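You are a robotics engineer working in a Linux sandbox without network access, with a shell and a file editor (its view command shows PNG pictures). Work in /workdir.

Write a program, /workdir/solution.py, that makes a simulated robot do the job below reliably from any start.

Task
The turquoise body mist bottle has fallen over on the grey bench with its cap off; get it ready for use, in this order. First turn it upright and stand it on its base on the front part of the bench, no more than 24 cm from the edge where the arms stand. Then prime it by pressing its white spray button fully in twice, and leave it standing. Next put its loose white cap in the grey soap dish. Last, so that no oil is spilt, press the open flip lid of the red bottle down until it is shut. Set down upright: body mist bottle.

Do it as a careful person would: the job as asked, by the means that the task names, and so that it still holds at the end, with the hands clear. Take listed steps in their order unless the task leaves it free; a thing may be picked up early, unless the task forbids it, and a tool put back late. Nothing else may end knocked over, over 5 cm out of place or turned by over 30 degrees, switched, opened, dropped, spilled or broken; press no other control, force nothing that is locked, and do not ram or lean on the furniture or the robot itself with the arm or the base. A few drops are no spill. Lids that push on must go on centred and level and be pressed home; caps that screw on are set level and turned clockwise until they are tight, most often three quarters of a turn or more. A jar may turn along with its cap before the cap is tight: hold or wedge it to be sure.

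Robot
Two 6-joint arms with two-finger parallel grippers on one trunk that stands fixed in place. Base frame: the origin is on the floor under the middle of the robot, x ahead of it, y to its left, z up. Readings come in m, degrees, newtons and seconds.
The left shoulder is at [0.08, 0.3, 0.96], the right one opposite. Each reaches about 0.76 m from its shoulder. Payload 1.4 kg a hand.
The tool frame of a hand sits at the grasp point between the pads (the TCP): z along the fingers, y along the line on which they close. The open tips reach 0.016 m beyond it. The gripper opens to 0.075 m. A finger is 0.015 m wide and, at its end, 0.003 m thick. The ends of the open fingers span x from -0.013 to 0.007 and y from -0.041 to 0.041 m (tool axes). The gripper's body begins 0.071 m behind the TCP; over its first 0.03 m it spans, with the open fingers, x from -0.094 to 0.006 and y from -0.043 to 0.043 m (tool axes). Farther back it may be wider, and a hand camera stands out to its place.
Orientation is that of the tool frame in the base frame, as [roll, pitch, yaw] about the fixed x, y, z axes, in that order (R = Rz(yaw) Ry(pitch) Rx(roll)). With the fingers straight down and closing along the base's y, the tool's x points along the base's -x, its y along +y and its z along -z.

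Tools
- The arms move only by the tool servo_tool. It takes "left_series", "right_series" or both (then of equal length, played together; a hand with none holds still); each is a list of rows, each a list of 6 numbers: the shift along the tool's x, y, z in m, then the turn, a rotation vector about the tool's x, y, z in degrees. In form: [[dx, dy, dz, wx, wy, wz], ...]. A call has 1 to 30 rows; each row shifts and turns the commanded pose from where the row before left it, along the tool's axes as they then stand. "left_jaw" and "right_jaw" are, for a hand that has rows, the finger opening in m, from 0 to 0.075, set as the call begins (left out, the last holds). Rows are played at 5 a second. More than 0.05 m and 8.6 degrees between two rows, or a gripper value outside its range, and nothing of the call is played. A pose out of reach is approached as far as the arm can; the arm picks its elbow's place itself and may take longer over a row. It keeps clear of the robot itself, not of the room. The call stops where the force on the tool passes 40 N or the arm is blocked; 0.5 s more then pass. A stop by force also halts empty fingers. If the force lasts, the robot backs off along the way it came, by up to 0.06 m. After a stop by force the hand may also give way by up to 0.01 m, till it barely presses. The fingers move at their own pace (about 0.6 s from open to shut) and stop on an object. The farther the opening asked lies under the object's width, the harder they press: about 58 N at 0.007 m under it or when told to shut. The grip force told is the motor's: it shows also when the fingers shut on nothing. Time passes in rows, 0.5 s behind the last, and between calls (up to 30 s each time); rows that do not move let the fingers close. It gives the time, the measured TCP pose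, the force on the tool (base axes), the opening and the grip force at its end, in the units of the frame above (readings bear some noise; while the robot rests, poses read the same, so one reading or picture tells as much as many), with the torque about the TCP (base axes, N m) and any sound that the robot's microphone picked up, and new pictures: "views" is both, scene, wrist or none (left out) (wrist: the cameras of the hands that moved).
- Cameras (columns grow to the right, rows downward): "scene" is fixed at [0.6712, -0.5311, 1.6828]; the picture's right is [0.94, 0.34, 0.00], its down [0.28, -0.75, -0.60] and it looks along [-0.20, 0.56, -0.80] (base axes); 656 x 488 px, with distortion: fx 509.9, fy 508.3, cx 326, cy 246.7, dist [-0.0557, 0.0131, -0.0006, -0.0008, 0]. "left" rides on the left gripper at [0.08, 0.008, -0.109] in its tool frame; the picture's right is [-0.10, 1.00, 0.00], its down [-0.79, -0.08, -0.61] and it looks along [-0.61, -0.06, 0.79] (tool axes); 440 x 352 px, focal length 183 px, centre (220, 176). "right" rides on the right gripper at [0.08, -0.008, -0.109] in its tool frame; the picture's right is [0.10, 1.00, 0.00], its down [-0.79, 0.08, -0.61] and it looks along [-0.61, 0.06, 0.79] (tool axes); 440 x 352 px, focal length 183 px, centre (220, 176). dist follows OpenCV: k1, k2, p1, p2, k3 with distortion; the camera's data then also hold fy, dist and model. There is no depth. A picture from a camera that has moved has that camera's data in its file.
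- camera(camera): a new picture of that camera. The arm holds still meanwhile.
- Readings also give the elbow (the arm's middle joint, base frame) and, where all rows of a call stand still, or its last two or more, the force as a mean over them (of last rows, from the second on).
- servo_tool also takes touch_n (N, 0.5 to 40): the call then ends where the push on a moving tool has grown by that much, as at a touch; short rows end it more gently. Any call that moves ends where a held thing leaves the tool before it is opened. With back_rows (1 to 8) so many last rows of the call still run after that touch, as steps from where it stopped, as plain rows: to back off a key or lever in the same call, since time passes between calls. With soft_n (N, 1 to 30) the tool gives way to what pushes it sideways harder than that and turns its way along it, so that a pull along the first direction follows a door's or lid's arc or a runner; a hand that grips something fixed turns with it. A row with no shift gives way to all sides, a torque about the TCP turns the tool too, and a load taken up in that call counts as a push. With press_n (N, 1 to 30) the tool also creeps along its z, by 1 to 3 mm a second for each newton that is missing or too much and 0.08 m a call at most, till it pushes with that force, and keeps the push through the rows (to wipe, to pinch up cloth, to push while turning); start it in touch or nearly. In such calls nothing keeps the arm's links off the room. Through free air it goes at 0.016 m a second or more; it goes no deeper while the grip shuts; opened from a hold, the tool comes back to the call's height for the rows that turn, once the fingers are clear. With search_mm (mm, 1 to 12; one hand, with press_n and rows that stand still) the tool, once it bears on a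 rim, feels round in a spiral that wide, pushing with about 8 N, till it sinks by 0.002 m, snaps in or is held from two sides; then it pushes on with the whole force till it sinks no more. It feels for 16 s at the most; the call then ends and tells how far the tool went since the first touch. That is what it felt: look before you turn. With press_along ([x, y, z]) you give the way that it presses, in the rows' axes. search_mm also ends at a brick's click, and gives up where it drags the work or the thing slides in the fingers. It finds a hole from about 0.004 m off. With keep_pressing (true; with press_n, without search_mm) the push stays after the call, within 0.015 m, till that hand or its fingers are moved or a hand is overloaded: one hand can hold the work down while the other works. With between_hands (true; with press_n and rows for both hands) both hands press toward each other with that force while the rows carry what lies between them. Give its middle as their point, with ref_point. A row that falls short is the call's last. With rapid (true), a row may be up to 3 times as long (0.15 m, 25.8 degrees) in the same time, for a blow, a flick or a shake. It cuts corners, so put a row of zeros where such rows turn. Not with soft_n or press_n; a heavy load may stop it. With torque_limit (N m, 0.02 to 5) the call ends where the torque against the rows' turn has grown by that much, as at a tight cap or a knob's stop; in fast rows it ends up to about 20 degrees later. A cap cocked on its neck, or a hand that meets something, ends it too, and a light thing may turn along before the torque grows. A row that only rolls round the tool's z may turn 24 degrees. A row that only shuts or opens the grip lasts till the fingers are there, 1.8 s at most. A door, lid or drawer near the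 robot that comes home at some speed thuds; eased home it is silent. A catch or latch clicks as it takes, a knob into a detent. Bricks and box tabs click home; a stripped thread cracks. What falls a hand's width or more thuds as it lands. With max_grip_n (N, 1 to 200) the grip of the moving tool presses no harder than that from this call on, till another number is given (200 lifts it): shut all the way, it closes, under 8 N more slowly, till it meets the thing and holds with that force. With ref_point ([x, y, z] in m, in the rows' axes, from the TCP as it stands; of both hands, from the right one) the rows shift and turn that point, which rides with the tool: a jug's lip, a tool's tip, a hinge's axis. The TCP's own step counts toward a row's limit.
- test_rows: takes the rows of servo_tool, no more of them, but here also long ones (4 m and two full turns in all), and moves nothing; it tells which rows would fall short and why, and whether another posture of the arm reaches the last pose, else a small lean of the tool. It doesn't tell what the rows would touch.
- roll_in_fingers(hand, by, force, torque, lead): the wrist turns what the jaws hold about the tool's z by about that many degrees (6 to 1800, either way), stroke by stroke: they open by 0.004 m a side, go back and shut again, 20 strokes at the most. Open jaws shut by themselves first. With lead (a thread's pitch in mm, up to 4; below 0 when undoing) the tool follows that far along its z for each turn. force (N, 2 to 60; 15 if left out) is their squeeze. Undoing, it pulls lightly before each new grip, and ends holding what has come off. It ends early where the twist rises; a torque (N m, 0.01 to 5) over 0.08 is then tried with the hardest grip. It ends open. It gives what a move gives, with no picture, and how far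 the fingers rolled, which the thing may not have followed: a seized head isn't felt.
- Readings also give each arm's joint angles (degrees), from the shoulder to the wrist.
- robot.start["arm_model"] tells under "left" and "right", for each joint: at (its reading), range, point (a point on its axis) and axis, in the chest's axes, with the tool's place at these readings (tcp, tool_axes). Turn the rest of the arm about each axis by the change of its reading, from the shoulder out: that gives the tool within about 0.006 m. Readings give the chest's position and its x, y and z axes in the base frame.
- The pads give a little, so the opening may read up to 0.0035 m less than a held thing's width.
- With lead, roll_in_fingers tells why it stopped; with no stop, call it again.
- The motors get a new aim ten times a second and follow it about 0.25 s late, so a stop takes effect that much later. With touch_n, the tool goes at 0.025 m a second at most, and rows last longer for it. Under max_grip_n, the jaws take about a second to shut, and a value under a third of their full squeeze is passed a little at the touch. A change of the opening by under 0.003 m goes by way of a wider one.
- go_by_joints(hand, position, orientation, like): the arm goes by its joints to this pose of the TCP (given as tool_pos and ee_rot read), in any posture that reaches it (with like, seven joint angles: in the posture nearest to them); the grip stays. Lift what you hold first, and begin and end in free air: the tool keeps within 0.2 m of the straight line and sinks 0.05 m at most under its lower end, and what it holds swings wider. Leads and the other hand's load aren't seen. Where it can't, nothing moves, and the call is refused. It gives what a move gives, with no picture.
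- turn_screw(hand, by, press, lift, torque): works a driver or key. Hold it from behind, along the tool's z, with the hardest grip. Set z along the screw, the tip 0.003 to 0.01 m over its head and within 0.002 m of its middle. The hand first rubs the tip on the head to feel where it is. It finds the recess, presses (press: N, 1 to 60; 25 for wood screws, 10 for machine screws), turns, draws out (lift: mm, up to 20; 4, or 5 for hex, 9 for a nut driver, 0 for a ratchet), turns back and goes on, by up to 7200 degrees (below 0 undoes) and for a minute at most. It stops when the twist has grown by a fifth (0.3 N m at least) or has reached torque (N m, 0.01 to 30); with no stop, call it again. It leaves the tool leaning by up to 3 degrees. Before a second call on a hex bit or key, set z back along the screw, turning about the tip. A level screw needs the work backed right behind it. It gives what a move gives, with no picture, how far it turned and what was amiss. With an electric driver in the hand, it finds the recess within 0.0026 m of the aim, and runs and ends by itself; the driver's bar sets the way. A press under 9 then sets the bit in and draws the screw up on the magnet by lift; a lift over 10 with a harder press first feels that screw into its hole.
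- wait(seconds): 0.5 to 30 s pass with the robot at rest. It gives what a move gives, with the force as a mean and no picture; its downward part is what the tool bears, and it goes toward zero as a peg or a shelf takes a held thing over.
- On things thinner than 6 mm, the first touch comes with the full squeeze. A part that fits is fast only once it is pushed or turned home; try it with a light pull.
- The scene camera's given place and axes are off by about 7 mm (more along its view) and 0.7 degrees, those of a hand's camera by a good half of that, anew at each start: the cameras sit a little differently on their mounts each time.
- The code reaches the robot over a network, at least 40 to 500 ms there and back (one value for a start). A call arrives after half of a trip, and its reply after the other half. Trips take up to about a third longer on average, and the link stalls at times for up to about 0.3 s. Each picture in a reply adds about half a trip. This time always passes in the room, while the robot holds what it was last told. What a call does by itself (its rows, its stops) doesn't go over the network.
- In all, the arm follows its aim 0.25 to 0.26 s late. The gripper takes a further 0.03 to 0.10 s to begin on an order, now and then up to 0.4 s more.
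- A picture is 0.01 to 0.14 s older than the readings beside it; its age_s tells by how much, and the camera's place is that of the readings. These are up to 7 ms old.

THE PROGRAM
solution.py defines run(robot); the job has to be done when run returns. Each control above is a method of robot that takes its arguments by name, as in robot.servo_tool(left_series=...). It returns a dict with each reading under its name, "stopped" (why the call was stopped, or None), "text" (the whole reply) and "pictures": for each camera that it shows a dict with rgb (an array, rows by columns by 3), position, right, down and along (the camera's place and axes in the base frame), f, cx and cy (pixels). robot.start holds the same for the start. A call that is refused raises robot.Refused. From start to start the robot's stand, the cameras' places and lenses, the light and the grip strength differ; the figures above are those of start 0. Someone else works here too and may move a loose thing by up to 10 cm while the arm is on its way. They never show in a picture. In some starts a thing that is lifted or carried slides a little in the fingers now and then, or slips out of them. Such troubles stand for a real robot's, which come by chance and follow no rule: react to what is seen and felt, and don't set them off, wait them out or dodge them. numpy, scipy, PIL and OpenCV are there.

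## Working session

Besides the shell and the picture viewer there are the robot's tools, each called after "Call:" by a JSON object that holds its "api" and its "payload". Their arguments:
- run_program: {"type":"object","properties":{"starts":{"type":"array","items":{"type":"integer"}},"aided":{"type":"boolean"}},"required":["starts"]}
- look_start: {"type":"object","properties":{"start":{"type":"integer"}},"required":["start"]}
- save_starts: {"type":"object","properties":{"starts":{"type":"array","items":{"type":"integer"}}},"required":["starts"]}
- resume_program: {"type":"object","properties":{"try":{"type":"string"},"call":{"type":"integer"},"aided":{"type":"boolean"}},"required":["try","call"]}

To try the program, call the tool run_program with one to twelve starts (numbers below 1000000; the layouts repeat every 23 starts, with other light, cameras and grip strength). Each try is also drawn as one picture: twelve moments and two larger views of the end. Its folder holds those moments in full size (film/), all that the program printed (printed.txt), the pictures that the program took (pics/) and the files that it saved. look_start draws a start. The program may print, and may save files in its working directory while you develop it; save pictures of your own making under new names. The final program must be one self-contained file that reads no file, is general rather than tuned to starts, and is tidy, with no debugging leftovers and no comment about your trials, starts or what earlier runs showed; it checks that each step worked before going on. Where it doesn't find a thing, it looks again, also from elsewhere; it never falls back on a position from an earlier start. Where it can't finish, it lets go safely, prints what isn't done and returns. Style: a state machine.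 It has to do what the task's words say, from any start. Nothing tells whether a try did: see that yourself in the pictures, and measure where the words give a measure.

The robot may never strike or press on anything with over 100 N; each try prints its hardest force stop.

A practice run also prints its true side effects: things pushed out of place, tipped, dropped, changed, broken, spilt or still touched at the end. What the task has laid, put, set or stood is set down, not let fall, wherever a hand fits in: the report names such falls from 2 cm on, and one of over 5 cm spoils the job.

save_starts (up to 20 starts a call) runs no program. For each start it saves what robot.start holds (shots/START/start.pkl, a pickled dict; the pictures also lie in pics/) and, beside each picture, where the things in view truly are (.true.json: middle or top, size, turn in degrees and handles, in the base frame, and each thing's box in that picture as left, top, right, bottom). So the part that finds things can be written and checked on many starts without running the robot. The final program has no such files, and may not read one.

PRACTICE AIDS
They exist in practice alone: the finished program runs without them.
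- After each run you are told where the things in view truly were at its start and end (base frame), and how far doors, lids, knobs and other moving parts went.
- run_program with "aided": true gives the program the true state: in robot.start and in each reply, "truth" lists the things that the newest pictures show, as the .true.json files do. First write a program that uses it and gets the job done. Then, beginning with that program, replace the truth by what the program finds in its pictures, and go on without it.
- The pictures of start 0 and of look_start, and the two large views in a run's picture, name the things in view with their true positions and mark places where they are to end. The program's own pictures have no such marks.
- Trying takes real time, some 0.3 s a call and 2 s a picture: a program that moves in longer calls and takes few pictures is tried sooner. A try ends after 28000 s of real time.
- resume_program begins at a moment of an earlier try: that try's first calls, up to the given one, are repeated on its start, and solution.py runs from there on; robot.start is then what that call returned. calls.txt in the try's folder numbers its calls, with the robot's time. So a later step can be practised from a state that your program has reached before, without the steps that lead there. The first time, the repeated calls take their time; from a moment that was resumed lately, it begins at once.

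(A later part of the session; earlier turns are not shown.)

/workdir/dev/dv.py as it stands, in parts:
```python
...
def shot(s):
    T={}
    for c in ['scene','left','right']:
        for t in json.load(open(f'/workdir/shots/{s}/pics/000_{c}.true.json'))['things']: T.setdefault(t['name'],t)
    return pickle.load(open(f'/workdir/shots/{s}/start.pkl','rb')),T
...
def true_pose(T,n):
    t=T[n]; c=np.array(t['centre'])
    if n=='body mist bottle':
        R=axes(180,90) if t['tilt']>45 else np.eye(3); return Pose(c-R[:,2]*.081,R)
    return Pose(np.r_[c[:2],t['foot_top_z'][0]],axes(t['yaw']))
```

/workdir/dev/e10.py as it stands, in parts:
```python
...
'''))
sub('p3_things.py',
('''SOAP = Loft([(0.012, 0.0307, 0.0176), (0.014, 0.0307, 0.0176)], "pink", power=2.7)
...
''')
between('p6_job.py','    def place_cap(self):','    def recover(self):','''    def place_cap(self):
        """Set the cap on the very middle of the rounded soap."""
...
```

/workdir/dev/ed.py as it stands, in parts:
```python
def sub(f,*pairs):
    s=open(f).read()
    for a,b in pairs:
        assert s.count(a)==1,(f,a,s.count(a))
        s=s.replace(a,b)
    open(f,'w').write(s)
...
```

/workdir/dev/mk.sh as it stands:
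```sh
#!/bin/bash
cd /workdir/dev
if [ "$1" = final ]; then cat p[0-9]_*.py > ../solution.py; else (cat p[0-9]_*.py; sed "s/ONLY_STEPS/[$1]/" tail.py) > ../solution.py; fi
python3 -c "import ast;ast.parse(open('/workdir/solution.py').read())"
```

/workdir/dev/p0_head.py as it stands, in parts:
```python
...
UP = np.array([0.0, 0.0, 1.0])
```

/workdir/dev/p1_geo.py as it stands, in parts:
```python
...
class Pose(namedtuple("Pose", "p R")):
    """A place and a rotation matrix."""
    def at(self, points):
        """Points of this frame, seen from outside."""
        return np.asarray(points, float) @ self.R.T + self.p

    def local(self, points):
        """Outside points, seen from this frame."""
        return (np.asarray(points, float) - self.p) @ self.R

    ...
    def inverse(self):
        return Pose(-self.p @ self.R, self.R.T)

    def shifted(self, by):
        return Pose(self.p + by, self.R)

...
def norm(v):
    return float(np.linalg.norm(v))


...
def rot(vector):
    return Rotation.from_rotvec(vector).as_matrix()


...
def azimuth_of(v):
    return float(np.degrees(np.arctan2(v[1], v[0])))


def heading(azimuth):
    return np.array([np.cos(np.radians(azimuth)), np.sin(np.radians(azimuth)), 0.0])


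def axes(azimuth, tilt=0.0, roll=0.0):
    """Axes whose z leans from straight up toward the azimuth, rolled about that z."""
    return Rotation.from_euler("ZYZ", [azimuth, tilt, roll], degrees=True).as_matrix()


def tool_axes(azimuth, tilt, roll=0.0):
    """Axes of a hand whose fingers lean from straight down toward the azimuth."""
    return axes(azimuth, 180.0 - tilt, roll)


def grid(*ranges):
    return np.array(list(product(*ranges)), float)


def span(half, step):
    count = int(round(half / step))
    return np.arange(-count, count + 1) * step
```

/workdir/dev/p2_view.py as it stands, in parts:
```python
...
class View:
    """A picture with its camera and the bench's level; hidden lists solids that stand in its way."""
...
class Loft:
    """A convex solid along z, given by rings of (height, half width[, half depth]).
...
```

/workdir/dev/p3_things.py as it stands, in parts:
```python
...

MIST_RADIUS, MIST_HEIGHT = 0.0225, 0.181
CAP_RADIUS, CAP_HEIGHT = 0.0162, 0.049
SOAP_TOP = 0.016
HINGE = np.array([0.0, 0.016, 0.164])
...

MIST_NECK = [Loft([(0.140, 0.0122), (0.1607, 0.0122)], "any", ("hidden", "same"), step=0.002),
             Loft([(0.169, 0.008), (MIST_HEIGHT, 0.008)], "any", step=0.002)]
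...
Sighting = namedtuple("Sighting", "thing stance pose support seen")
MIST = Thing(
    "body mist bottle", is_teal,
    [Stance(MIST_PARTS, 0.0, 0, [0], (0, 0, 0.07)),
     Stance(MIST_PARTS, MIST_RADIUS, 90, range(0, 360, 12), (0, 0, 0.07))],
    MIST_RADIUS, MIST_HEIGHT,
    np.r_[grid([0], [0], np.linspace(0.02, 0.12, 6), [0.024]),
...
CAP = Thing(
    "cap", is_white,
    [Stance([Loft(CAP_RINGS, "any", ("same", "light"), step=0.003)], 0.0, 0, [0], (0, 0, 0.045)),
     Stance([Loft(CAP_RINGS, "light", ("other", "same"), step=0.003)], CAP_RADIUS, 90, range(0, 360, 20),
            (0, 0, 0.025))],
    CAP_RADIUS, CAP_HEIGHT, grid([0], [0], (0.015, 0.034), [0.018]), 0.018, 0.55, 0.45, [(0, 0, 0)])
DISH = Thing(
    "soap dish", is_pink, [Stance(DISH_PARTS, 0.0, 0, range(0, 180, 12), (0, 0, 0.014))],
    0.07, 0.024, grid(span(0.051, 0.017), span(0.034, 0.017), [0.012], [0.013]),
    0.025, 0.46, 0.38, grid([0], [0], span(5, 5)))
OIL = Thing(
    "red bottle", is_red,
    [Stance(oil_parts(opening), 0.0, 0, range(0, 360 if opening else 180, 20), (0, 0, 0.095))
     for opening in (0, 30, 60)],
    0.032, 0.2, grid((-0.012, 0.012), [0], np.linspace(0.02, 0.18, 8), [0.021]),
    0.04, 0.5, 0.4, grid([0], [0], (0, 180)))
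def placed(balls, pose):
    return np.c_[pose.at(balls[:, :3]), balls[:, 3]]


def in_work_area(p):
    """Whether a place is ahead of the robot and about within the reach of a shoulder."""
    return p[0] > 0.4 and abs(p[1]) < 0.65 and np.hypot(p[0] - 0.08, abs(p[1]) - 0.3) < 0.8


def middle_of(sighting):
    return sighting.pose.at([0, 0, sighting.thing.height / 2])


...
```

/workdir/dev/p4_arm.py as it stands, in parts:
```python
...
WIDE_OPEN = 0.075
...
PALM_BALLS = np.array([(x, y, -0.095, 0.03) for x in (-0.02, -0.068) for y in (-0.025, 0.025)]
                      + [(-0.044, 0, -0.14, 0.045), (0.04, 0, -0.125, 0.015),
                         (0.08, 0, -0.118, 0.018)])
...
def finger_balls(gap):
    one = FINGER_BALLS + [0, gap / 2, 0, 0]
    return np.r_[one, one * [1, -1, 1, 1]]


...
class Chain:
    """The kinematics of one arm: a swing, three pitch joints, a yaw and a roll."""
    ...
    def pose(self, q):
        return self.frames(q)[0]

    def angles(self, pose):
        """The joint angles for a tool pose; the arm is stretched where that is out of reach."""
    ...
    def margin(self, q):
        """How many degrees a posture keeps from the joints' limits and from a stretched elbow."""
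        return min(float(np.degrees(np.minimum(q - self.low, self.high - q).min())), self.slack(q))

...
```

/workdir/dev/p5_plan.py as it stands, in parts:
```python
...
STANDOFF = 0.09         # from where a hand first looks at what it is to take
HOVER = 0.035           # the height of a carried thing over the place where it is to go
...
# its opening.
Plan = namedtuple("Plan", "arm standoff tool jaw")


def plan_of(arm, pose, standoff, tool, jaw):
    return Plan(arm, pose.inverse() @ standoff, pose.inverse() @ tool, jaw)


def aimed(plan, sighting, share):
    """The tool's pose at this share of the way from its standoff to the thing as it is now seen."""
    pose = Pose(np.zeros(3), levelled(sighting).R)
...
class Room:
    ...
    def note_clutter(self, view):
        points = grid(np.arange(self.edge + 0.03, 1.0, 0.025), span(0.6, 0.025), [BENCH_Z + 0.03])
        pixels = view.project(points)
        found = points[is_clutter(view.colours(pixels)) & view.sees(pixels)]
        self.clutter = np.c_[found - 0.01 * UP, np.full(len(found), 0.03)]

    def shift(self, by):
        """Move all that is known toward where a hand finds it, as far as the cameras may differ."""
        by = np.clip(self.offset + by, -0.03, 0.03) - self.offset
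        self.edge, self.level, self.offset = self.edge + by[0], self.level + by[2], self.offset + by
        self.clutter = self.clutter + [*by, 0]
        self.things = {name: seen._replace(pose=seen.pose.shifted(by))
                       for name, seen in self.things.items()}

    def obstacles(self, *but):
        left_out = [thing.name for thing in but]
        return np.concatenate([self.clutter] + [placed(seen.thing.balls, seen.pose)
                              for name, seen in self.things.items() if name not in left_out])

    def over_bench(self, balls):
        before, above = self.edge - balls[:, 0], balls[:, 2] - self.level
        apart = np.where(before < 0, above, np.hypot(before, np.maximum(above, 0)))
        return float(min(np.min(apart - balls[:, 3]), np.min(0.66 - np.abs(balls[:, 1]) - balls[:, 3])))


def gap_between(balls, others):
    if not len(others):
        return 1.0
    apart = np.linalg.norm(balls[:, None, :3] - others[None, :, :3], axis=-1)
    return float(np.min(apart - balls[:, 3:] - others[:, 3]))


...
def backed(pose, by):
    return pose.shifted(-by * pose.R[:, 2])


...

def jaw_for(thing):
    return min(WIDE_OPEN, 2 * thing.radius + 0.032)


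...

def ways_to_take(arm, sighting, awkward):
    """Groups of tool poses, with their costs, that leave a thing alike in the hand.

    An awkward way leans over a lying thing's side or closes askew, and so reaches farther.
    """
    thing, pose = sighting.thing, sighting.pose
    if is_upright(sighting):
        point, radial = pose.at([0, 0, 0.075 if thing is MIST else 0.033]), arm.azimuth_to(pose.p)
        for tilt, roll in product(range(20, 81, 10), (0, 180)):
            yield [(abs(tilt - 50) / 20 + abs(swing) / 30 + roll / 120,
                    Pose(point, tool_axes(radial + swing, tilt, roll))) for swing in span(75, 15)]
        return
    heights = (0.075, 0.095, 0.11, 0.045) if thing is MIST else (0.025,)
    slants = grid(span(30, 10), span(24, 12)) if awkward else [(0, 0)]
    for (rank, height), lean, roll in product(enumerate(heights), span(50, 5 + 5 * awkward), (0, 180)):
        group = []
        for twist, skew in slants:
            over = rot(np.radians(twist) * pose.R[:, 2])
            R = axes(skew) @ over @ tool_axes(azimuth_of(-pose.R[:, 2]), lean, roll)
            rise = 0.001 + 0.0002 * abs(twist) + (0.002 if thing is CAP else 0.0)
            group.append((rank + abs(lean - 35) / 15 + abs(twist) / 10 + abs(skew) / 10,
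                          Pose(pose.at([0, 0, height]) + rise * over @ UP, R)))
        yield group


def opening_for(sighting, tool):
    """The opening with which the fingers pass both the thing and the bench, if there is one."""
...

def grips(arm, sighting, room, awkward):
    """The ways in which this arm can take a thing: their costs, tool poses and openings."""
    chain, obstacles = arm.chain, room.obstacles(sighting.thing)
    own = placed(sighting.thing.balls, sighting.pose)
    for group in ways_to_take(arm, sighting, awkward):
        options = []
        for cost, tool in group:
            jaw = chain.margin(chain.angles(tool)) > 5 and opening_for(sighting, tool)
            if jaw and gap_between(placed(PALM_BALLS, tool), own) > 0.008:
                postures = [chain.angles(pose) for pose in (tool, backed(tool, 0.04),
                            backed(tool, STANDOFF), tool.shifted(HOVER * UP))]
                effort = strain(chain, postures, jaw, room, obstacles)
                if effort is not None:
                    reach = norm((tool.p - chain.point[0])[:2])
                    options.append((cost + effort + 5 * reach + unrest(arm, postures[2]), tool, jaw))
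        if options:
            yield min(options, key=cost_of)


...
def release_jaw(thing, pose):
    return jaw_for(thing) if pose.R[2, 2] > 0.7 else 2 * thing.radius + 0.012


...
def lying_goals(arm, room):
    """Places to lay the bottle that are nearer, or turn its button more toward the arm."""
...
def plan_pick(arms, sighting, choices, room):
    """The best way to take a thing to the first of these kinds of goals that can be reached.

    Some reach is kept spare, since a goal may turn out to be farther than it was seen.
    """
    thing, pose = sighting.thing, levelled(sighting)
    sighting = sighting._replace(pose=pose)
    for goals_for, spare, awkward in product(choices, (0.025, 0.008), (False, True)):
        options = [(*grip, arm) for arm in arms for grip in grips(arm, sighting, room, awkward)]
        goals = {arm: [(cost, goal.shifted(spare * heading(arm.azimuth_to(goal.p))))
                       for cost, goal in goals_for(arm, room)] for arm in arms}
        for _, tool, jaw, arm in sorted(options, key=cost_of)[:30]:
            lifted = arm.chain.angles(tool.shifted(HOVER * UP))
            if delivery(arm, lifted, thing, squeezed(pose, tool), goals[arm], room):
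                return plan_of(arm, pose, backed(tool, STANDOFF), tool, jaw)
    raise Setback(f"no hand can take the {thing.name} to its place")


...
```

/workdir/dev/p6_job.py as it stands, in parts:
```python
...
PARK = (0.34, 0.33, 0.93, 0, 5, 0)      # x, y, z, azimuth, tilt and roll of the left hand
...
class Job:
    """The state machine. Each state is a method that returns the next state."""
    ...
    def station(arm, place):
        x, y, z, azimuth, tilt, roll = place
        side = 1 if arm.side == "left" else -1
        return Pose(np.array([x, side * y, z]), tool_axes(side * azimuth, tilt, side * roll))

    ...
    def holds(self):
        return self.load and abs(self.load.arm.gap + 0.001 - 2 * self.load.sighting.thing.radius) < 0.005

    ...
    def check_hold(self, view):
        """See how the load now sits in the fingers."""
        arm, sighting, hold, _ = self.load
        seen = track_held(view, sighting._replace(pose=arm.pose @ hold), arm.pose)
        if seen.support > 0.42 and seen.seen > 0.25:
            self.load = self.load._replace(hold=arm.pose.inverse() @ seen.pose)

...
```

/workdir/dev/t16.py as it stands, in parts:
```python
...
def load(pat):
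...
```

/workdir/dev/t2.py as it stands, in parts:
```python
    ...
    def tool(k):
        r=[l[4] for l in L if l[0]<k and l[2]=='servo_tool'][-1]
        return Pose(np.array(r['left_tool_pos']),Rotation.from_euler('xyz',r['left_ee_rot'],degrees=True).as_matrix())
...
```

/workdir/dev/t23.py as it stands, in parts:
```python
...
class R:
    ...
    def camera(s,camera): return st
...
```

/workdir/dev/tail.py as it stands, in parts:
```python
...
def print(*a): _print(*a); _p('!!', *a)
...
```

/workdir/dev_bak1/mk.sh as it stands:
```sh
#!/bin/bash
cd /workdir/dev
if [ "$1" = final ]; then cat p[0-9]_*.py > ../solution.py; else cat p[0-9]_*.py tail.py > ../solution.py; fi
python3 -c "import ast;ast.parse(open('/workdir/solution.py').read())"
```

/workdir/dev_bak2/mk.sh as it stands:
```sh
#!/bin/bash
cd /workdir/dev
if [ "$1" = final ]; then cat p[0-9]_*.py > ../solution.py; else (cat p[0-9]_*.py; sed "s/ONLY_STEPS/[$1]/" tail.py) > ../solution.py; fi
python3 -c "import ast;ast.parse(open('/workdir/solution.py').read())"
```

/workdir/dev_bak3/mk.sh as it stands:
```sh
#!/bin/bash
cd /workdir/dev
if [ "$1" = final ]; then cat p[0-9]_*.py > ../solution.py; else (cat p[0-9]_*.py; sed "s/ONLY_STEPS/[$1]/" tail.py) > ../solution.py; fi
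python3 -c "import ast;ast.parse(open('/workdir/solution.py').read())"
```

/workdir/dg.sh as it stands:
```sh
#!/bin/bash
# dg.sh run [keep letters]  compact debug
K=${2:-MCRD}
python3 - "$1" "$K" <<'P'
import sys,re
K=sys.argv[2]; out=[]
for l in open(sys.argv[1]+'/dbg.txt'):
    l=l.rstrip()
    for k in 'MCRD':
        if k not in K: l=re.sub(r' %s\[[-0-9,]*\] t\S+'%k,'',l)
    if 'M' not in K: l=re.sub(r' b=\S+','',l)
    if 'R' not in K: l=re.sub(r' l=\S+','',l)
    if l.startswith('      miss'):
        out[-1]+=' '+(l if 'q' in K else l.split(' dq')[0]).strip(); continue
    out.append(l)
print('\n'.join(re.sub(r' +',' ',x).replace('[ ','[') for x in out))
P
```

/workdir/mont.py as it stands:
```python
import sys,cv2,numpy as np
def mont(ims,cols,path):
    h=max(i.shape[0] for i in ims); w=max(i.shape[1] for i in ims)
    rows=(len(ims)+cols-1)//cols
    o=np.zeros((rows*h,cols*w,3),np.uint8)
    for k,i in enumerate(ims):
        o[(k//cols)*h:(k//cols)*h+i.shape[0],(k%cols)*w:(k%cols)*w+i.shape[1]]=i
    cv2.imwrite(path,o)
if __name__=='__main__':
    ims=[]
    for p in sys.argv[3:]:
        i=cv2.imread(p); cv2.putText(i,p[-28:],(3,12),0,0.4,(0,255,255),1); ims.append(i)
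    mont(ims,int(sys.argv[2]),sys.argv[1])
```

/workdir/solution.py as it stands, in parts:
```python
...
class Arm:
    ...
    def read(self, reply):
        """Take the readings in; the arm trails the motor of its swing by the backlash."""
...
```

```bash
cd /workdir; nproc; cat > dev/t28.py <<'E'
from dv import *
from multiprocessing import Pool
import time
class R:
    def __init__(s,st): s.start=st
def case(s,k):
    rs=np.random.RandomState(1000*s+k); st,T=shot(s); j=Job(R(st)); v=View(st['pictures']['scene']); room=j.room
    c=np.array(T['body mist bottle']['centre']); room.edge=c[0]-.073; room.note_clutter(v)
    for th,n in ((CAP,'spray cap'),(DISH,'soap dish'),(OIL,'hair oil bottle')): room.things[th.name]=Sighting(th,th.stances[-1 if th is OIL else 0],true_pose(T,n),1,1)
    for arm in j.arms: arm.q=arm.chain.angles(j.station(arm,PARK))
    while True:
        sg=rs.choice([-1,1]); d=rs.uniform(.06,.175)*heading(sg*rs.uniform(5,33)); az=180+sg*rs.uniform(35,95)
        Rm=axes(az,90); p=Pose(c+d-Rm[:,2]*.081,Rm)
        if gap_between(placed(MIST.balls,p),room.obstacles(MIST))>.005: break
    m=Sighting(MIST,MIST.stances[1],p,1,1); room.things[MIST.name]=m; room.shift(np.r_[rs.uniform(-.015,.015,2),rs.uniform(-.025,.025)])
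    return j,room,room.things[MIST.name],az
def one(a):
    j,room,m,az=case(*a); t=time.process_time(); h=0
    try: pl=plan_pick(j.arms,m,(standing_goals,lying_goals),room); o='ok-'+pl.arm.side[0]; h=round(pl.tool.p[2],3)
    except Setback: o='FAIL'
    return a,o,np.round(middle_of(m)[:2],2),round(az-180),round(time.process_time()-t,1),h
if __name__=='__main__':
    res=Pool(2).map(one,[(s,k) for s in map(int,sys.argv[1].split(',')) for k in range(int(sys.argv[2]))])
    print(Counter((r[0][0],r[1]) for r in res), 'max time',max(r[4] for r in res))
    for r in sorted(res,key=lambda r:(r[1],r[3])):
        if r[1]=='FAIL' or len(sys.argv)>3: print(r)
E
cd dev; time python3 t28.py 0,1,2 30
```

```text
2
Counter({(2, 'ok-l'): 29, (0, 'ok-l'): 27, (1, 'ok-l'): 23, (1, 'FAIL'): 7, (0, 'FAIL'): 3, (2, 'FAIL'): 1}) max time 13.8
((2, 12), 'FAIL', array([0.71, 0.23]), -89, 8.1, 0)
((1, 22), 'FAIL', array([0.73, 0.17]), -87, 8.1, 0)
((0, 4), 'FAIL', array([0.71, 0.16]), -86, 7.7, 0)
((1, 8), 'FAIL', array([0.74, 0.18]), -74, 7.8, 0)
((1, 7), 'FAIL', array([0.76, 0.2 ]), -62, 7.5, 0)
((1, 20), 'FAIL', array([0.72, 0.28]), 67, 7.9, 0)
((1, 17), 'FAIL', array([0.72, 0.24]), 70, 7.6, 0)
((1, 21), 'FAIL', array([0.75, 0.24]), 79, 8.4, 0)
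((0, 23), 'FAIL', array([0.68, 0.19]), 82, 7.5, 0)
((1, 9), 'FAIL', array([0.68, 0.24]), 91, 8.0, 0)
((0, 29), 'FAIL', array([0.7, 0.2]), 93, 7.7, 0)
real	2m8.377s
user	4m9.609s
sys	0m1.541s
```

```bash
cd /workdir/dev; cat > t33.py <<'E'
from dv import *
st,T=shot(1); ch=Chain(st,'left'); print(ch.point[0], np.degrees(ch.low),np.degrees(ch.high))
for z in (.85,.875,.90):
  o=[]
  for tw in range(0,91,5):
    r=[x for x in np.arange(.4,.8,.002) if min(ch.margin(ch.angles(Pose(np.array([.08+x,.3,z+h]),tool_axes(0,tw,90)))) for h in (0,.035))>5]
    o.append('%d:%.3f'%(tw,max(r or [0])))
  print(z,' '.join(o))
E
python3 t33.py
```

```text
[0.0599 0.3001 0.9191] [-148.  -88.    2.  -88.    2. -118.] [173. 118. 175.  88. 178. 118.]
0.85 0:0.474 5:0.502 10:0.524 15:0.546 20:0.568 25:0.590 30:0.610 35:0.632 40:0.650 45:0.670 50:0.686 55:0.702 60:0.714 65:0.726 70:0.734 75:0.738 80:0.740 85:0.740 90:0.736
0.875 0:0.456 5:0.490 10:0.514 15:0.536 20:0.558 25:0.582 30:0.602 35:0.624 40:0.644 45:0.664 50:0.682 55:0.698 60:0.712 65:0.724 70:0.732 75:0.740 80:0.742 85:0.744 90:0.742
0.9 0:0.436 5:0.472 10:0.504 15:0.526 20:0.548 25:0.572 30:0.594 35:0.616 40:0.638 45:0.656 50:0.676 55:0.692 60:0.708 65:0.720 70:0.730 75:0.738 80:0.744 85:0.746 90:0.744
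```

```bash
cd /workdir/dev; cat > t34.py <<'E'
from t28 import *
import t28
cases=[(2,12),(1,22),(0,4),(1,8),(1,7),(1,20),(1,17),(1,21),(0,23),(1,9),(0,29)]
def least_twist(a):
    j,room,m,az=case(*a); arm=j.arms[0]; ch=arm.chain; pose=m.pose; out=[]
    for heights,skews,leans,rolls in (((.11,.075,.045),span(24,12),span(50,10),(0,180)),((.152,),[0],range(-10,41,10),(180,)),((.152,),span(12,12),range(-10,41,10),(180,))):
        best=None
        for tw in range(0,71,5):
            for h,sk,le,ro,sg in product(heights,skews,leans,rolls,(-1,1)):
                over=rot(np.radians(sg*tw)*pose.R[:,2]); R=axes(sk)@over@tool_axes(azimuth_of(-pose.R[:,2]),le,ro)
                tool=Pose(pose.at([0,0,h])+.006*over@UP,R)
                if min(ch.margin(ch.angles(p)) for p in (tool,backed(tool,.04),backed(tool,STANDOFF),tool.shifted(HOVER*UP)))>5: best=(tw,h,sk,le,ro); break
            if best: break
        out.append(best)
    return a,np.round(middle_of(m)[:2],2),round(az-180),out
for r in Pool(2).map(least_twist,cases): print(*r)
E
python3 t34.py
```

```text
(2, 12) [0.71 0.23] -89 [(20, 0.11, np.int64(24), np.int64(50), 180), (35, 0.152, 0, -10, 180), (35, 0.152, np.int64(-12), -10, 180)]
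(1, 22) [0.73 0.17] -87 [(30, 0.11, np.int64(24), np.int64(50), 0), (45, 0.152, 0, -10, 180), (40, 0.152, np.int64(12), 10, 180)]
(0, 4) [0.71 0.16] -86 [(20, 0.11, np.int64(24), np.int64(50), 0), (35, 0.152, 0, -10, 180), (30, 0.152, np.int64(12), 10, 180)]
(1, 8) [0.74 0.18] -74 [(25, 0.11, np.int64(24), np.int64(50), 0), (35, 0.152, 0, 20, 180), (30, 0.152, np.int64(12), 40, 180)]
(1, 7) [0.76 0.2 ] -62 [(25, 0.11, np.int64(24), np.int64(50), 0), (25, 0.152, 0, 40, 180), (25, 0.152, np.int64(0), 40, 180)]
(1, 20) [0.72 0.28] 67 [(15, 0.11, np.int64(-24), np.int64(50), 0), (30, 0.152, 0, 10, 180), (20, 0.152, np.int64(-12), 40, 180)]
(1, 17) [0.72 0.24] 70 [(20, 0.11, np.int64(-24), np.int64(50), 0), (35, 0.152, 0, 0, 180), (30, 0.152, np.int64(-12), 20, 180)]
(1, 21) [0.75 0.24] 79 [(40, 0.11, np.int64(-24), np.int64(20), 180), (50, 0.152, 0, -10, 180), (45, 0.152, np.int64(-12), 0, 180)]
(0, 23) [0.68 0.19] 82 [(15, 0.11, np.int64(24), np.int64(-50), 0), (35, 0.152, 0, -10, 180), (35, 0.152, np.int64(-12), -10, 180)]
(1, 9) [0.68 0.24] 91 [(10, 0.075, np.int64(24), np.int64(-50), 0), (35, 0.152, 0, -10, 180), (35, 0.152, np.int64(-12), -10, 180)]
(0, 29) [0.7 0.2] 93 [(15, 0.11, np.int64(24), np.int64(-50), 180), (40, 0.152, 0, -10, 180), (40, 0.152, np.int64(-12), -10, 180)]
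```

```bash
cd /workdir/dev; cat > t35.py <<'E'
from t28 import *
cases=[(2,12),(1,22),(0,4),(1,8),(1,7),(1,20),(1,17),(1,21),(0,23),(1,9),(0,29)]
def why(a):
    j,room,m,az=case(*a); arm=j.arms[0]; chain=arm.chain; C=Counter()
    obstacles=room.obstacles(MIST); own=placed(MIST.balls,m.pose)
    for group in ways_to_take(arm,m,True):
        for cost,tool in group:
            post=[chain.angles(p) for p in (tool,backed(tool,.04),backed(tool,STANDOFF),tool.shifted(HOVER*UP))]
            if min(map(chain.margin,post))<5: continue
            C['reach']+=1
            jaw=opening_for(m,tool)
            if not jaw: C['nojaw']+=1; continue
            if gap_between(placed(PALM_BALLS,tool),own)<=.008: C['palm']+=1; continue
            balls=np.concatenate([chain.balls(q,jaw) for q in post])
            if room.over_bench(balls)<0: C['bench']+=1; continue
            if gap_between(balls,obstacles)<.004: C['obst']+=1; continue
            C['ok']+=1
    return a,np.round(middle_of(m)[:2],2),round(az-180),dict(C),len(lying_goals(arm,room))
for r in Pool(2).map(why,cases): print(*r)
E
python3 t35.py
```

```text
(2, 12) [0.71 0.23] -89 {'reach': 43, 'nojaw': 43} 4320
(1, 22) [0.73 0.17] -87 {'reach': 2, 'nojaw': 2} 4356
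(0, 4) [0.71 0.16] -86 {'reach': 32, 'nojaw': 32} 4320
(1, 8) [0.74 0.18] -74 {'reach': 5, 'nojaw': 5} 4212
(1, 7) [0.76 0.2 ] -62 {'reach': 4, 'nojaw': 4} 4284
(1, 20) [0.72 0.28] 67 {'reach': 25, 'nojaw': 25} 3312
(1, 17) [0.72 0.24] 70 {'reach': 27, 'nojaw': 27} 3780
(1, 21) [0.75 0.24] 79 {} 4932
(0, 23) [0.68 0.19] 82 {'reach': 168, 'nojaw': 168} 4248
(1, 9) [0.68 0.24] 91 {'reach': 200, 'nojaw': 200} 3420
(0, 29) [0.7 0.2] 93 {'reach': 75, 'nojaw': 75} 4716
```

```bash
cd /workdir; rm -rf dev_bak4; cp -r dev dev_bak4; cd dev; cat ed.py; cat > e40.py <<'E'
from ed import *
sub('p3_things.py',
 ("MIST_RADIUS, MIST_HEIGHT = 0.0225, 0.181\n", "MIST_RADIUS, MIST_HEIGHT = 0.0225, 0.181\nNECK_RADIUS, NECK_HEIGHT = 0.0122, 0.14\n"),
 ('MIST_NECK = [Loft([(0.140, 0.0122), (0.1607, 0.0122)], "any", ("hidden", "same"), step=0.002),',
  'MIST_NECK = [Loft([(NECK_HEIGHT, NECK_RADIUS), (0.1607, NECK_RADIUS)], "any", ("hidden", "same"),\n                  step=0.002),'),
 ("def in_work_area(p):", '''def gripped_radius(thing, hold):
    """A thing's radius between the pads, given its pose in the tool frame."""
    return NECK_RADIUS if hold.inverse().p[2] > NECK_HEIGHT else thing.radius


def in_work_area(p):'''))
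sub('p5_plan.py',
 ('''def plan_of(arm, pose, standoff, tool, jaw):''', '''def plan_of(arm, pose, standoff, tool, jaw):'''),
 ('''Plan = namedtuple("Plan", "arm standoff tool jaw")
''', '''Plan = namedtuple("Plan", "arm standoff tool jaw")

# Manners of taking a lying thing, each reaching farther than the last: where along the bottle it is
# gripped, and how the hand may lean along it, be rolled, lean over its side and close askew.
Manner = namedtuple("Manner", "heights leans rolls twists skews")
SQUARE = Manner((0.075, 0.095, 0.11, 0.045), span(50, 5), (0, 180), [0], [0])
ASKEW = SQUARE._replace(leans=span(50, 10), twists=span(30, 10), skews=span(24, 12))
BY_THE_NECK = Manner([0.153], (-10, 0, 10, 20), [180], span(50, 5), [0])
'''),
 ('''def jaw_for(thing):
    return min(WIDE_OPEN, 2 * thing.radius + 0.032)''', '''def jaw_for(radius):
    return min(WIDE_OPEN, 2 * radius + 0.032)'''),
 ('''def ways_to_take(arm, sighting, awkward):
    """Groups of tool poses, with their costs, that leave a thing alike in the hand.

    An awkward way leans over a lying thing's side or closes askew, and so reaches farther.
    """''', '''def ways_to_take(arm, sighting, manner):
    """Groups of tool poses, with their costs, that leave a thing alike in the hand."""'''),
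 ('''    heights = (0.075, 0.095, 0.11, 0.045) if thing is MIST else (0.025,)
    slants = grid(span(30, 10), span(24, 12)) if awkward else [(0, 0)]
    for (rank, height), lean, roll in product(enumerate(heights), span(50, 5 + 5 * awkward), (0, 180)):
        group = []
        for twist, skew in slants:''', '''    heights = manner.heights if thing is MIST else [0.025]
    for (rank, height), lean, roll in product(enumerate(heights), manner.leans, manner.rolls):
        group = []
        for twist, skew in product(manner.twists, manner.skews):'''),
 ("rise = 0.001 + 0.0002 * abs(twist) + (0.002 if thing is CAP else 0.0)", "rise = 0.001 + 0.0002 * min(abs(twist), 38) + (0.002 if thing is CAP else 0.0)"),
 ('''    thing, pose = sighting.thing, sighting.pose
    floor = pose.p[2] - sighting.stance.lift
    for jaw in np.arange(jaw_for(thing), 2 * thing.radius + 0.01, -0.004):
        balls = placed(finger_balls(jaw), tool)
        if np.min(balls[:, 2] - balls[:, 3]) > floor + 0.002:
            beside = np.linalg.norm(pose.local(balls[:, :3])[:, :2], axis=1) - balls[:, 3]
            return jaw if beside.min() > thing.radius + 0.004 else None''',
  '''    pose, floor = sighting.pose, sighting.pose.p[2] - sighting.stance.lift
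    radius = gripped_radius(sighting.thing, tool.inverse() @ pose)
    for jaw in np.arange(jaw_for(radius), 2 * radius + 0.01, -0.004):
        balls = placed(finger_balls(jaw), tool)
        if np.min(balls[:, 2] - balls[:, 3]) > floor + 0.001:
            beside = np.linalg.norm(pose.local(balls[:, :3])[:, :2], axis=1) - balls[:, 3]
            return jaw if beside.min() > radius + 0.004 else None'''),
 ("def grips(arm, sighting, room, awkward):", "def grips(arm, sighting, room, manner):"),
 ("for group in ways_to_take(arm, sighting, awkward):", "for group in ways_to_take(arm, sighting, manner):"),
 ("return jaw_for(thing) if pose.R[2, 2] > 0.7", "return jaw_for(thing.radius) if pose.R[2, 2] > 0.7"),
 ('''    for goals_for, spare, awkward in product(choices, (0.025, 0.008), (False, True)):
        options = [(*grip, arm) for arm in arms for grip in grips(arm, sighting, room, awkward)]''',
  '''    for goals_for, spare, manner in [*product(choices, (0.025, 0.008), (SQUARE, ASKEW)),
                                     *product(choices, [0.008], [BY_THE_NECK])]:
        options = [(*grip, arm) for arm in arms for grip in grips(arm, sighting, room, manner)]'''))
sub('p6_job.py',
 ('''        return self.load and abs(self.load.arm.gap + 0.001 - 2 * self.load.sighting.thing.radius) < 0.005''',
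  '''        arm, sighting, hold, _ = self.load
        return abs(arm.gap + 0.001 - 2 * gripped_radius(sighting.thing, hold)) < 0.005'''))
E
python3 e40.py; grep -n "holds()" p6_job.py; time python3 t28.py 0,1,2 30 v | awk 'NR==1 || /FAIL/ || /0.15/'
```

```text
def sub(f,*pairs):
    s=open(f).read()
    for a,b in pairs:
        assert s.count(a)==1,(f,a,s.count(a))
        s=s.replace(a,b)
    open(f,'w').write(s)
def between(f,a,b,new):
    s=open(f).read(); i=s.index(a); j=s.index(b,i) if b else len(s)
    open(f,'w').write(s[:i]+new+s[j:])
197:        if not self.holds():
418:            if not self.holds() or self.tries["delivery"] % 3 == 0 or self.setbacks > MOST_SETBACKS:
431:        if plan and self.holds():
Counter({(0, 'ok-l'): 30, (1, 'ok-l'): 30, (2, 'ok-l'): 30}) max time 9.5
((2, 12), 'ok-l', array([0.71, 0.23]), -89, 8.7, np.float64(0.153))
((1, 22), 'ok-l', array([0.73, 0.17]), -87, 8.9, np.float64(0.153))
((0, 4), 'ok-l', array([0.71, 0.16]), -86, 8.5, np.float64(0.153))
((1, 8), 'ok-l', array([0.74, 0.18]), -74, 8.6, np.float64(0.153))
((1, 7), 'ok-l', array([0.76, 0.2 ]), -62, 8.4, np.float64(0.153))
((0, 3), 'ok-l', array([0.6 , 0.15]), -42, 0.5, np.float64(0.075))
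((1, 27), 'ok-l', array([0.72, 0.15]), -42, 8.6, np.float64(0.11))
((2, 18), 'ok-l', array([0.67, 0.15]), -36, 0.6, np.float64(0.075))
((1, 20), 'ok-l', array([0.72, 0.28]), 67, 9.0, np.float64(0.153))
((1, 17), 'ok-l', array([0.72, 0.24]), 70, 9.5, np.float64(0.153))
((1, 21), 'ok-l', array([0.75, 0.24]), 79, 8.9, np.float64(0.153))
((0, 23), 'ok-l', array([0.68, 0.19]), 82, 9.2, np.float64(0.153))
((1, 9), 'ok-l', array([0.68, 0.24]), 91, 8.6, np.float64(0.153))
((0, 29), 'ok-l', array([0.7, 0.2]), 93, 8.3, np.float64(0.153))
real	2m22.049s
user	4m29.064s
sys	0m1.503s
```

```bash
cd /workdir; cat > dev/mkres.py <<'E'
import pickle,sys
st=pickle.load(open('/workdir/runs/%s/log.pkl'%sys.argv[1],'rb'))[2]
keep={k:st[k] for k in ('arm_model','chest position','chest axes')}
print('''
class _Res:
    def __init__(s, r):
        s.r = r; s.Refused = r.Refused
        s.start = {**%r, **r.start}
        s.start['pictures'] = {c: r.camera(camera=c)['pictures'][c] for c in ('left', 'right')}
    def __getattr__(s, n): return getattr(s.r, n)
_run1 = run
def run(robot): _run1(_Res(robot))
''' % keep)
E
dev/mk.sh 0,1; python3 dev/mkres.py 034_start19 >> solution.py; sed -n 1,14p runs/034_start19/calls.txt | cut -c1-120
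```

```text
1 0.9 s go_by_joints
2 3.4 s servo_tool
3 4.2 s go_by_joints
4 7.1 s servo_tool
5 7.2 s camera
6 14.9 s servo_tool
7 15.1 s camera
8 16.6 s camera
9 29.4 s servo_tool
10 33.0 s servo_tool
11 33.2 s camera
12 42.7 s camera
13 52.3 s camera
14 61.5 s camera
```

Call:
{"api": "resume_program", "payload": {"try": "034_start19", "call": 10, "aided": true}}

```text
start 19: the program ran to its end; ended at 179 s after 60 calls; force stops 0; side effects: none; picture: runs/035_start19/film.png
truly, at the start (base frame, m): body mist bottle middle [0.599, 0.23, 0.872], turned -90.0 degrees; bench front top [0.648, 0.0, 0.85], turned -180.0 degrees; body mist spray button middle [0.506, 0.23, 0.872], slid to -0.0 (shut 0.0, open 0.005); spray cap middle [0.62, -0.11, 0.874], turned -180.0 degrees; soap dish middle [0.72, -0.2, 0.862], turned -180.0 degrees; hair oil flip lid middle [0.72, 0.003, 1.031], turned to 60.0 degrees (shut 0.0, open 150.0); soap sliver middle [0.72, -0.2, 0.863], turned -174.0 degrees; hair oil bottle middle [0.72, -0.01, 0.932], turned 0.0 degrees
truly, at the end (base frame, m): body mist bottle middle [0.589, 0.274, 0.931], turned 135.0 degrees; bench front top [0.648, 0.0, 0.85], turned -180.0 degrees; body mist spray button middle [0.589, 0.274, 1.024], slid to -0.0 (shut 0.0, open 0.005); spray cap middle [0.62, -0.11, 0.874], turned -180.0 degrees; soap dish middle [0.72, -0.2, 0.862], turned -180.0 degrees; hair oil flip lid middle [0.72, 0.003, 1.031], turned to 60.0 degrees (shut 0.0, open 150.0); soap sliver middle [0.72, -0.2, 0.863], turned -174.0 degrees
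truly, parts that move: body mist spray button slides from 0 (shut) to 5 (open) mm: -0 at the start, -0 to 5 on the way, -0 at the end; hair oil flip lid turns from 0 (shut) to 150 (open) degrees: 60 at the start, 60 to 60 on the way, 60 at the end; top bench drawer slides from 0 (shut) to 475 (open) mm: -0 at the start, -0 to -0 on the way, -0 at the end; second bench drawer slides from 0 (shut) to 475 (open) mm: 0 at the start, 0 to 0 on the way, 0 at the end
The job is done.
```

```bash
cd /workdir; ./dg.sh runs/035_start19 M | grep -v 'search \(red\|soap\|cap\)' | head -40 | cut -c1-170
```

```text
 2 t36 begin/glide l n5 [338.7 329. 929.9] g75.0 | M[750,276,872] t90 b=-0.0 miss [-1.4 -0.3 -0.1]
 4 t39 begin/glide r n5 [340.3 -329.6 929.1] g75.0 | M[750,276,872] t90 b=-0.0 miss [0.2 -0.3 -0.9]
 search body mist bottle st1 sup0.84 seen1.00 p[767. 324. 869.] tilt89.2 az-111 err[-11.9 -27.3 -1.5]
 6 t59 pick_mist/take/approach/travel l n30 [638. 173.5 939.4] g35.9 | M[750,276,872] t90 b=-0.0
 7 t60 pick_mist/take/approach/travel l n2 [638.1 174. 937.4] g35.9 | M[750,276,872] t90 b=-0.0 miss [-1.6 -1.6 0. ]
 track body mist bottle st1 sup0.80 seen0.76 p[790. 343. 871.] tilt84.3 az-116 err[5.2 -5.5 7.3]
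 9 t72 pick_mist/take/close_in/glide l n8 [659.9 208.2 947.6] g35.9 | M[750,276,872] t90 b=-0.0 miss [1.3 -0. 1.3]
 10 t75 pick_mist/take/close_in/glide l n10 [689.4 211.4 917.4] g35.9 | M[750,276,872] t90 b=-0.0 miss [0.4 1.6 -2. ]
 track body mist bottle st1 sup0.70 seen0.80 p[780. 350. 882.] tilt87.7 az-112 err[-0.3 -0.9 12.8]
 12 t78 pick_mist/take/close_in/glide l n9 [716.6 213.6 892.5] g35.9 | M[750,276,872] t90 b=-0.0 miss [-1. 1.2 -1.2]
 13 t80 pick_mist/take/grip l n6 [716.3 213.6 892. ] g23.3 | M[752,278,872] t90 b=-0.0
 14 t82 pick_mist/take/glide l n8 [711.3 213.2 902.3] g23.3 | M[746,278,879] t89 b=-0.0 miss [-5. -0.4 -14.7]
 15 t85 pick_mist/take/settle l n12 [713.8 208.1 910. ] g23.3 | M[750,275,886] t89 b=-0.0 miss [-2.1 -2.3 -7. ]
 16 t92 place_mist/carry l n28 [587.9 290.3 1050.2] g23.3 | M[594,279,965] t3 b=-0.0 miss [4.2 6.3 -1.2]
 held body mist bottle st1 sup0.68 seen0.61 p[594. 278. 896.] tilt1.2 az106 err[-0.8 0.5 11.5]
 slid [1.2 -0.7 4.1] swung 1.1
 18 t94 place_mist/lower_onto/glide l n6 [585. 285.7 1042.1] g23.3 | M[590,277,959] t4 b=-0.0 miss [1. 2.7 1. ]
 19 t97 place_mist/lower_onto/settle l n12 [585.4 284.3 1040.7] g23.3 | M[590,275,956] t4 b=-0.0 miss [1.4 1.4 -0.4]
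 20 t99 place_mist/lower_onto/lower/glide l n5 [586. 287.6 1039.1] g23.3 | M[591,276,955] t4 b=-0.0 miss [0.6 1.2 3.4]
 21 t100 place_mist/lower_onto/lower/glide l n5 [586.3 287.2 1033.3] g23.3 | M[591,276,949] t4 b=-0.0 miss [0.9 1.3 2.6]
 22 t102 place_mist/lower_onto/lower/glide l n5 [586.3 286.1 1027.3] g23.3 | M[592,276,944] t4 b=-0.0 miss [0.9 1.2 1.6]
 23 t104 place_mist/lower_onto/lower/glide l n5 [585.9 285.7 1020.9] g23.3 | M[591,276,938] t4 b=-0.0 miss [0.5 1.1 0.2]
 24 t106 place_mist/lower_onto/lower/glide l n5 [586.4 285.4 1018.5] g23.3 | M[591,276,935] t4 b=-0.0 miss [1. 1.1 2.8]
 25 t107 place_mist/lower_onto/lower/glide l n5 [587.1 285.2 1015.2] g23.3 | M[593,276,932] t3 b=-0.0 miss [1.7 0.9 4.5]
 26 t109 place_mist/lower_onto/lower/glide l n5 [587.5 284.8 1014.8] g23.3 | M[594,275,932] t3 b=-0.0 miss [2.1 0.5 9.1]
 held body mist bottle st1 sup0.71 seen0.59 p[594. 274. 860.] tilt2.0 az123 err[-1.3 1.6 8.7]
 slid [0.8 0.8 -0.7] swung 0.4
 28 t112 place_mist/let_go/grip l n6 [587.7 284.8 1013.3] g75.0 | M[590,274,931] t0 b=-0.0
 29 t115 place_mist/let_go/draw_back l n13 [558.4 334.7 1052.9] g75.0 | M[590,274,931] t0 b=-0.0 miss [3. 1.5 9.8]
 30 t120 review/park/travel l n24 [338.2 329. 928.9] g75.0 | M[590,274,931] t0 b=-0.0 miss [-1.8 -0.9 -1.1]
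 search body mist bottle st0 sup0.79 seen1.00 p[579. 246. 849.] tilt0.3 az-0 err[-11.2 -28.5 -1. ]
 32 t127 prime/approach/travel l n25 [532.8 248.5 1104.6] g0.0 | M[590,274,931] t0 b=-0.0 miss [1.5 -0.2 0.3]
 track body mist bottle st0 sup0.67 seen0.85 p[604. 266. 866.] tilt4.7 az0 err[8.1 -5.5 15.9]
 34 t131 prime/close_in/glide l n7 [541. 275.2 1111.4] g0.0 | M[590,274,931] t0 b=-0.0 miss [-0.1 -0.9 -1.7]
 35 t133 prime/close_in/glide l n8 [561.9 274.8 1097.8] g0.0 | M[590,274,931] t0 b=-0.0 miss [0.2 0.3 2.1]
 track body mist bottle st0 sup0.70 seen0.80 p[605. 267. 864.] tilt4.6 az0 err[8.6 -4.6 14.1]
 37 t136 prime/close_in/glide l n8 [583.5 275.4 1076.2] g0.0 | M[590,274,931] t0 b=-0.0 miss [0.6 1.1 -0.3]
 track body mist bottle st0 sup0.69 seen0.82 p[602. 269. 861.] tilt3.2 az0 err[8.2 -3.6 11.1]
 39 t139 prime/touch_button/glide l n9 [585.7 275. 1067.5] g0.0 | M[590,274,931] t0 b=-0.0 miss [-1.8 1.5 2.3]
 40 t142 prime/touch_button/settle l n12 [586.5 271.2 1063. ] g0.0 | M[590,274,931] t0 b=-0.0 miss [-0.9 -0.4 -2.2]
```

View /workdir/runs/035_start19/film.png

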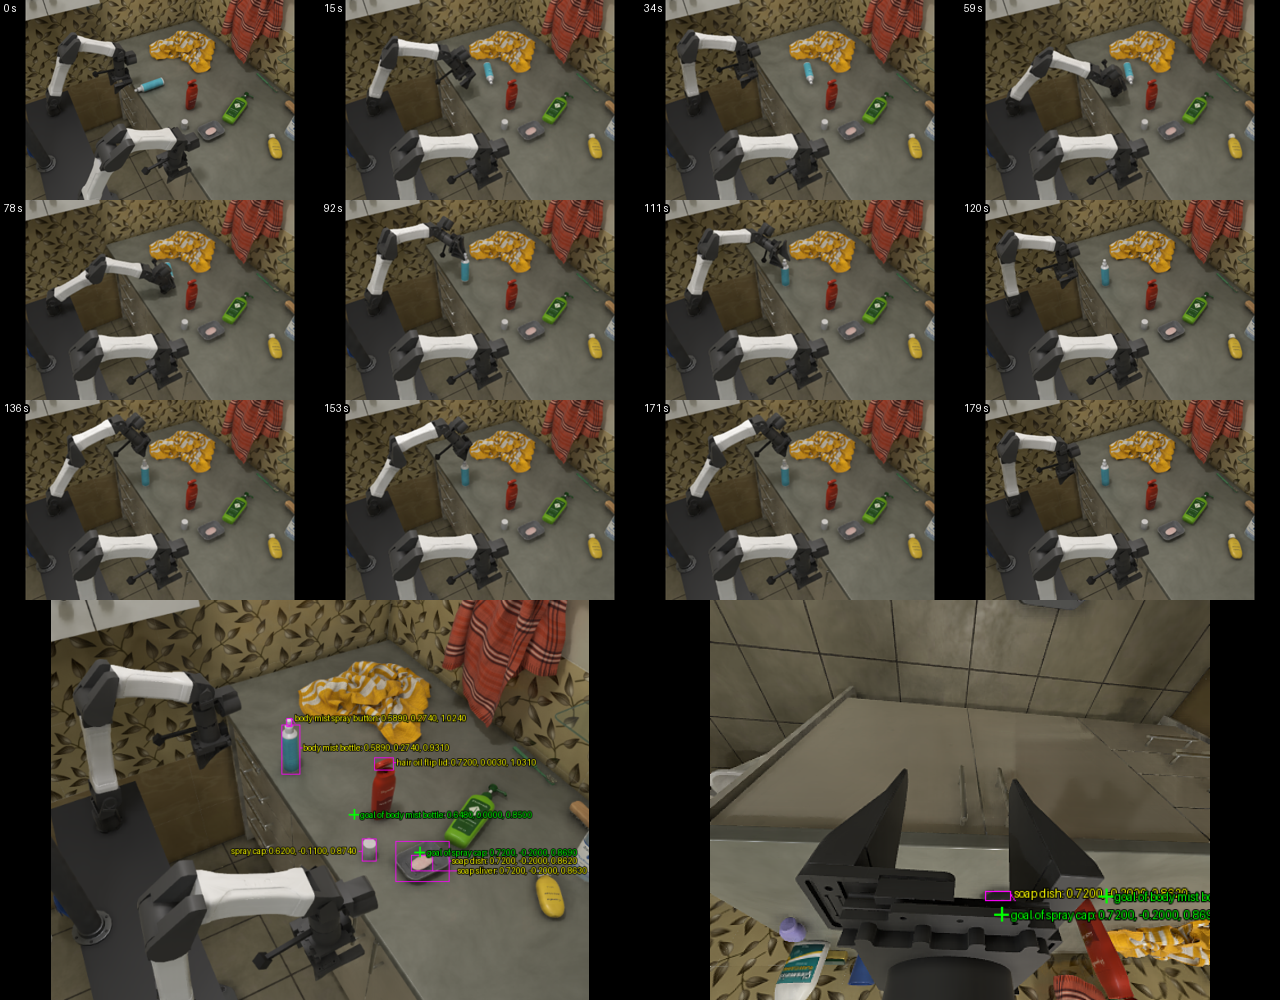

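```bash
cd /workdir/dev; awk 'length>100{print FILENAME":"FNR":"length": "$0}' p[0-9]_*.py; ./mk.sh final; python3 -m pyflakes ../solution.py 2>&1 | head; python3 - <<'E'
import ast,re,collections
s=open('/workdir/solution.py').read(); t=ast.parse(s)
names=set()
for n in ast.walk(t):
    if isinstance(n,(ast.FunctionDef,ast.ClassDef)): names.add(n.name)
for n in t.body:
    if isinstance(n,ast.Assign):
        for x in ast.walk(n.targets[0]):
            if isinstance(x,ast.Name): names.add(x.id)
print([n for n in names if len(re.findall(r'\b'+n+r'\b',s))<2])
E
```

```text
p2_view.py:6:101:     """A picture with its camera and the bench's level; hidden lists solids that stand in its way."""
p2_view.py:39:106:                 cv2.circle(other.free, tuple(map(int, pixel)), int(self.focal[0] * radius / depth), 0, -1)
p2_view.py:280:102:     """For each outline point the offset along its normal to the best edge, and that edge's weight."""
p2_view.py:294:101: def fit(view, parts, pose, leeway, pivot=(0, 0, 0), frame=np.eye(3), reaches=(6, 5, 4, 3, 2.5, 2.5)):
p3_things.py:27:103:              Loft([(0.023, 0.0602, 0.0423), (0.024, 0.0602, 0.0423)], "dark", ("hidden", "dark"), 5.0)]
p3_things.py:63:105:      Stance([Loft(CAP_RINGS, "light", ("other", "same"), step=0.003)], CAP_RADIUS, 90, range(0, 360, 20),
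p3_things.py:124:102:                    if least < angle_between(guess[2].R[:, 2], chosen[0][2].R[:, 2]) <= least + 60][:1]
p3_things.py:174:109:     """The sighting's pose with the tilt that its stance gives it, turned about this height or its middle."""
p3_things.py:200:109:         guesses += [(score * nearness(middle + moved.p - turned.p), stance, moved) for score, moved in found]
p3_things.py:228:104:     starts = best_shifts(view, [SOAP], pose, grid(span(0.02, 0.002), span(0.02, 0.002), [0]) @ pose.R.T)
p3_things.py:229:104:     soap = fit(view, [SOAP], starts[0][1] if starts else pose, (0.004, 0.004, 0.0001, 0.01, 0.01, 10.0),
p3_things.py:251:106:     fits = [fit(view, [OIL_BODY], lean, (0.001,) * 3 + (1.0, 0.5, 1.0), frame=pose.R, reaches=(4, 3, 2.5))
p4_arm.py:10:101: RUN_UP = np.radians([0.35, 0.45, 0.55, 0.7, 0.7, 0.7])          # least turn that a joint makes truly
p4_arm.py:69:102:         chest = Pose(np.array(start["chest position"], float), np.array(start["chest axes"], float).T)
p4_arm.py:81:103:         for axis, point, turn in zip(self.axis, self.point, rot(self.axis * (q - self.zero)[:, None])):
p4_arm.py:99:102:         ahead, across = unit(axis[5] - normal * (normal @ axis[5])), np.clip(pointing @ normal, -1, 1)
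p4_arm.py:122:105:         """The joint angles for a pose, with the hand leant outward about its tips if that is too far."""
p4_arm.py:146:101:         links = np.r_[np.linspace(points[1], points[2], 5), np.linspace(points[2], points[3], 5)[1:],
p4_arm.py:224:102:                 self.swing = np.clip(self.swing, swing - 1.2 * FRICTION[0], swing + 1.2 * FRICTION[0])
p4_arm.py:230:103:                 raise Setback(f"the {self.side} arm was stopped: {reply['stopped'] or 'out of reach'}")
p4_arm.py:324:106:         """Lead the joints beyond the aim at rest to push with these forces; return where the tips are."""
p5_plan.py:70:104:         return float(min(np.min(apart - balls[:, 3]), np.min(0.66 - np.abs(balls[:, 1]) - balls[:, 3])))
p5_plan.py:198:101:                     options.append((cost + effort + 5 * reach + unrest(arm, postures[2]), tool, jaw))
p5_plan.py:276:103:     for (_, spot), azimuth in product(free_spots(arm, room, (0.08, 0.11), 0.075, 0.12), span(170, 17)):
p5_plan.py:280:103:             goals += [(cost, Pose(start, axes(180 + azimuth, 90, roll))) for roll in range(0, 360, 10)]
p5_plan.py:341:103:     """The way of the fingers on the lid. Nearly shut, its hinge is not seen: its middle is pressed."""
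p5_plan.py:348:101:     """The best way to hold nearly level fingers over the lid, if it can be from its hinge's side."""
p6_job.py:46:103:         in_vain = sum(norm(middle - place) < 0.035 for place in self.cap_places) if thing is CAP else 0
p6_job.py:55:103:                       for seen in self.room.things.values() if seen.thing is MIST or seen.thing is OIL]
p6_job.py:100:102:         """Place a thing against a hand's fingers, though it may have been moved since it was seen."""
p6_job.py:278:104:         """Stand the bottle up or, where this hold does not allow it, lay it where a better one will."""
p6_job.py:280:102:         # The bottle rested level: the lean that it was seen with is the error of the hand's readings.
p6_job.py:282:103:         goal = self.carry([(cost, Pose(pose.p, skew @ pose.R)) for cost, pose in goals(arm, self.room)]
p6_job.py:442:103:         """The job's steps in their order: the state that begins each, whether it is done, its name."""
python3.13: No module named pyflakes
['__matmul__', 'run']
```

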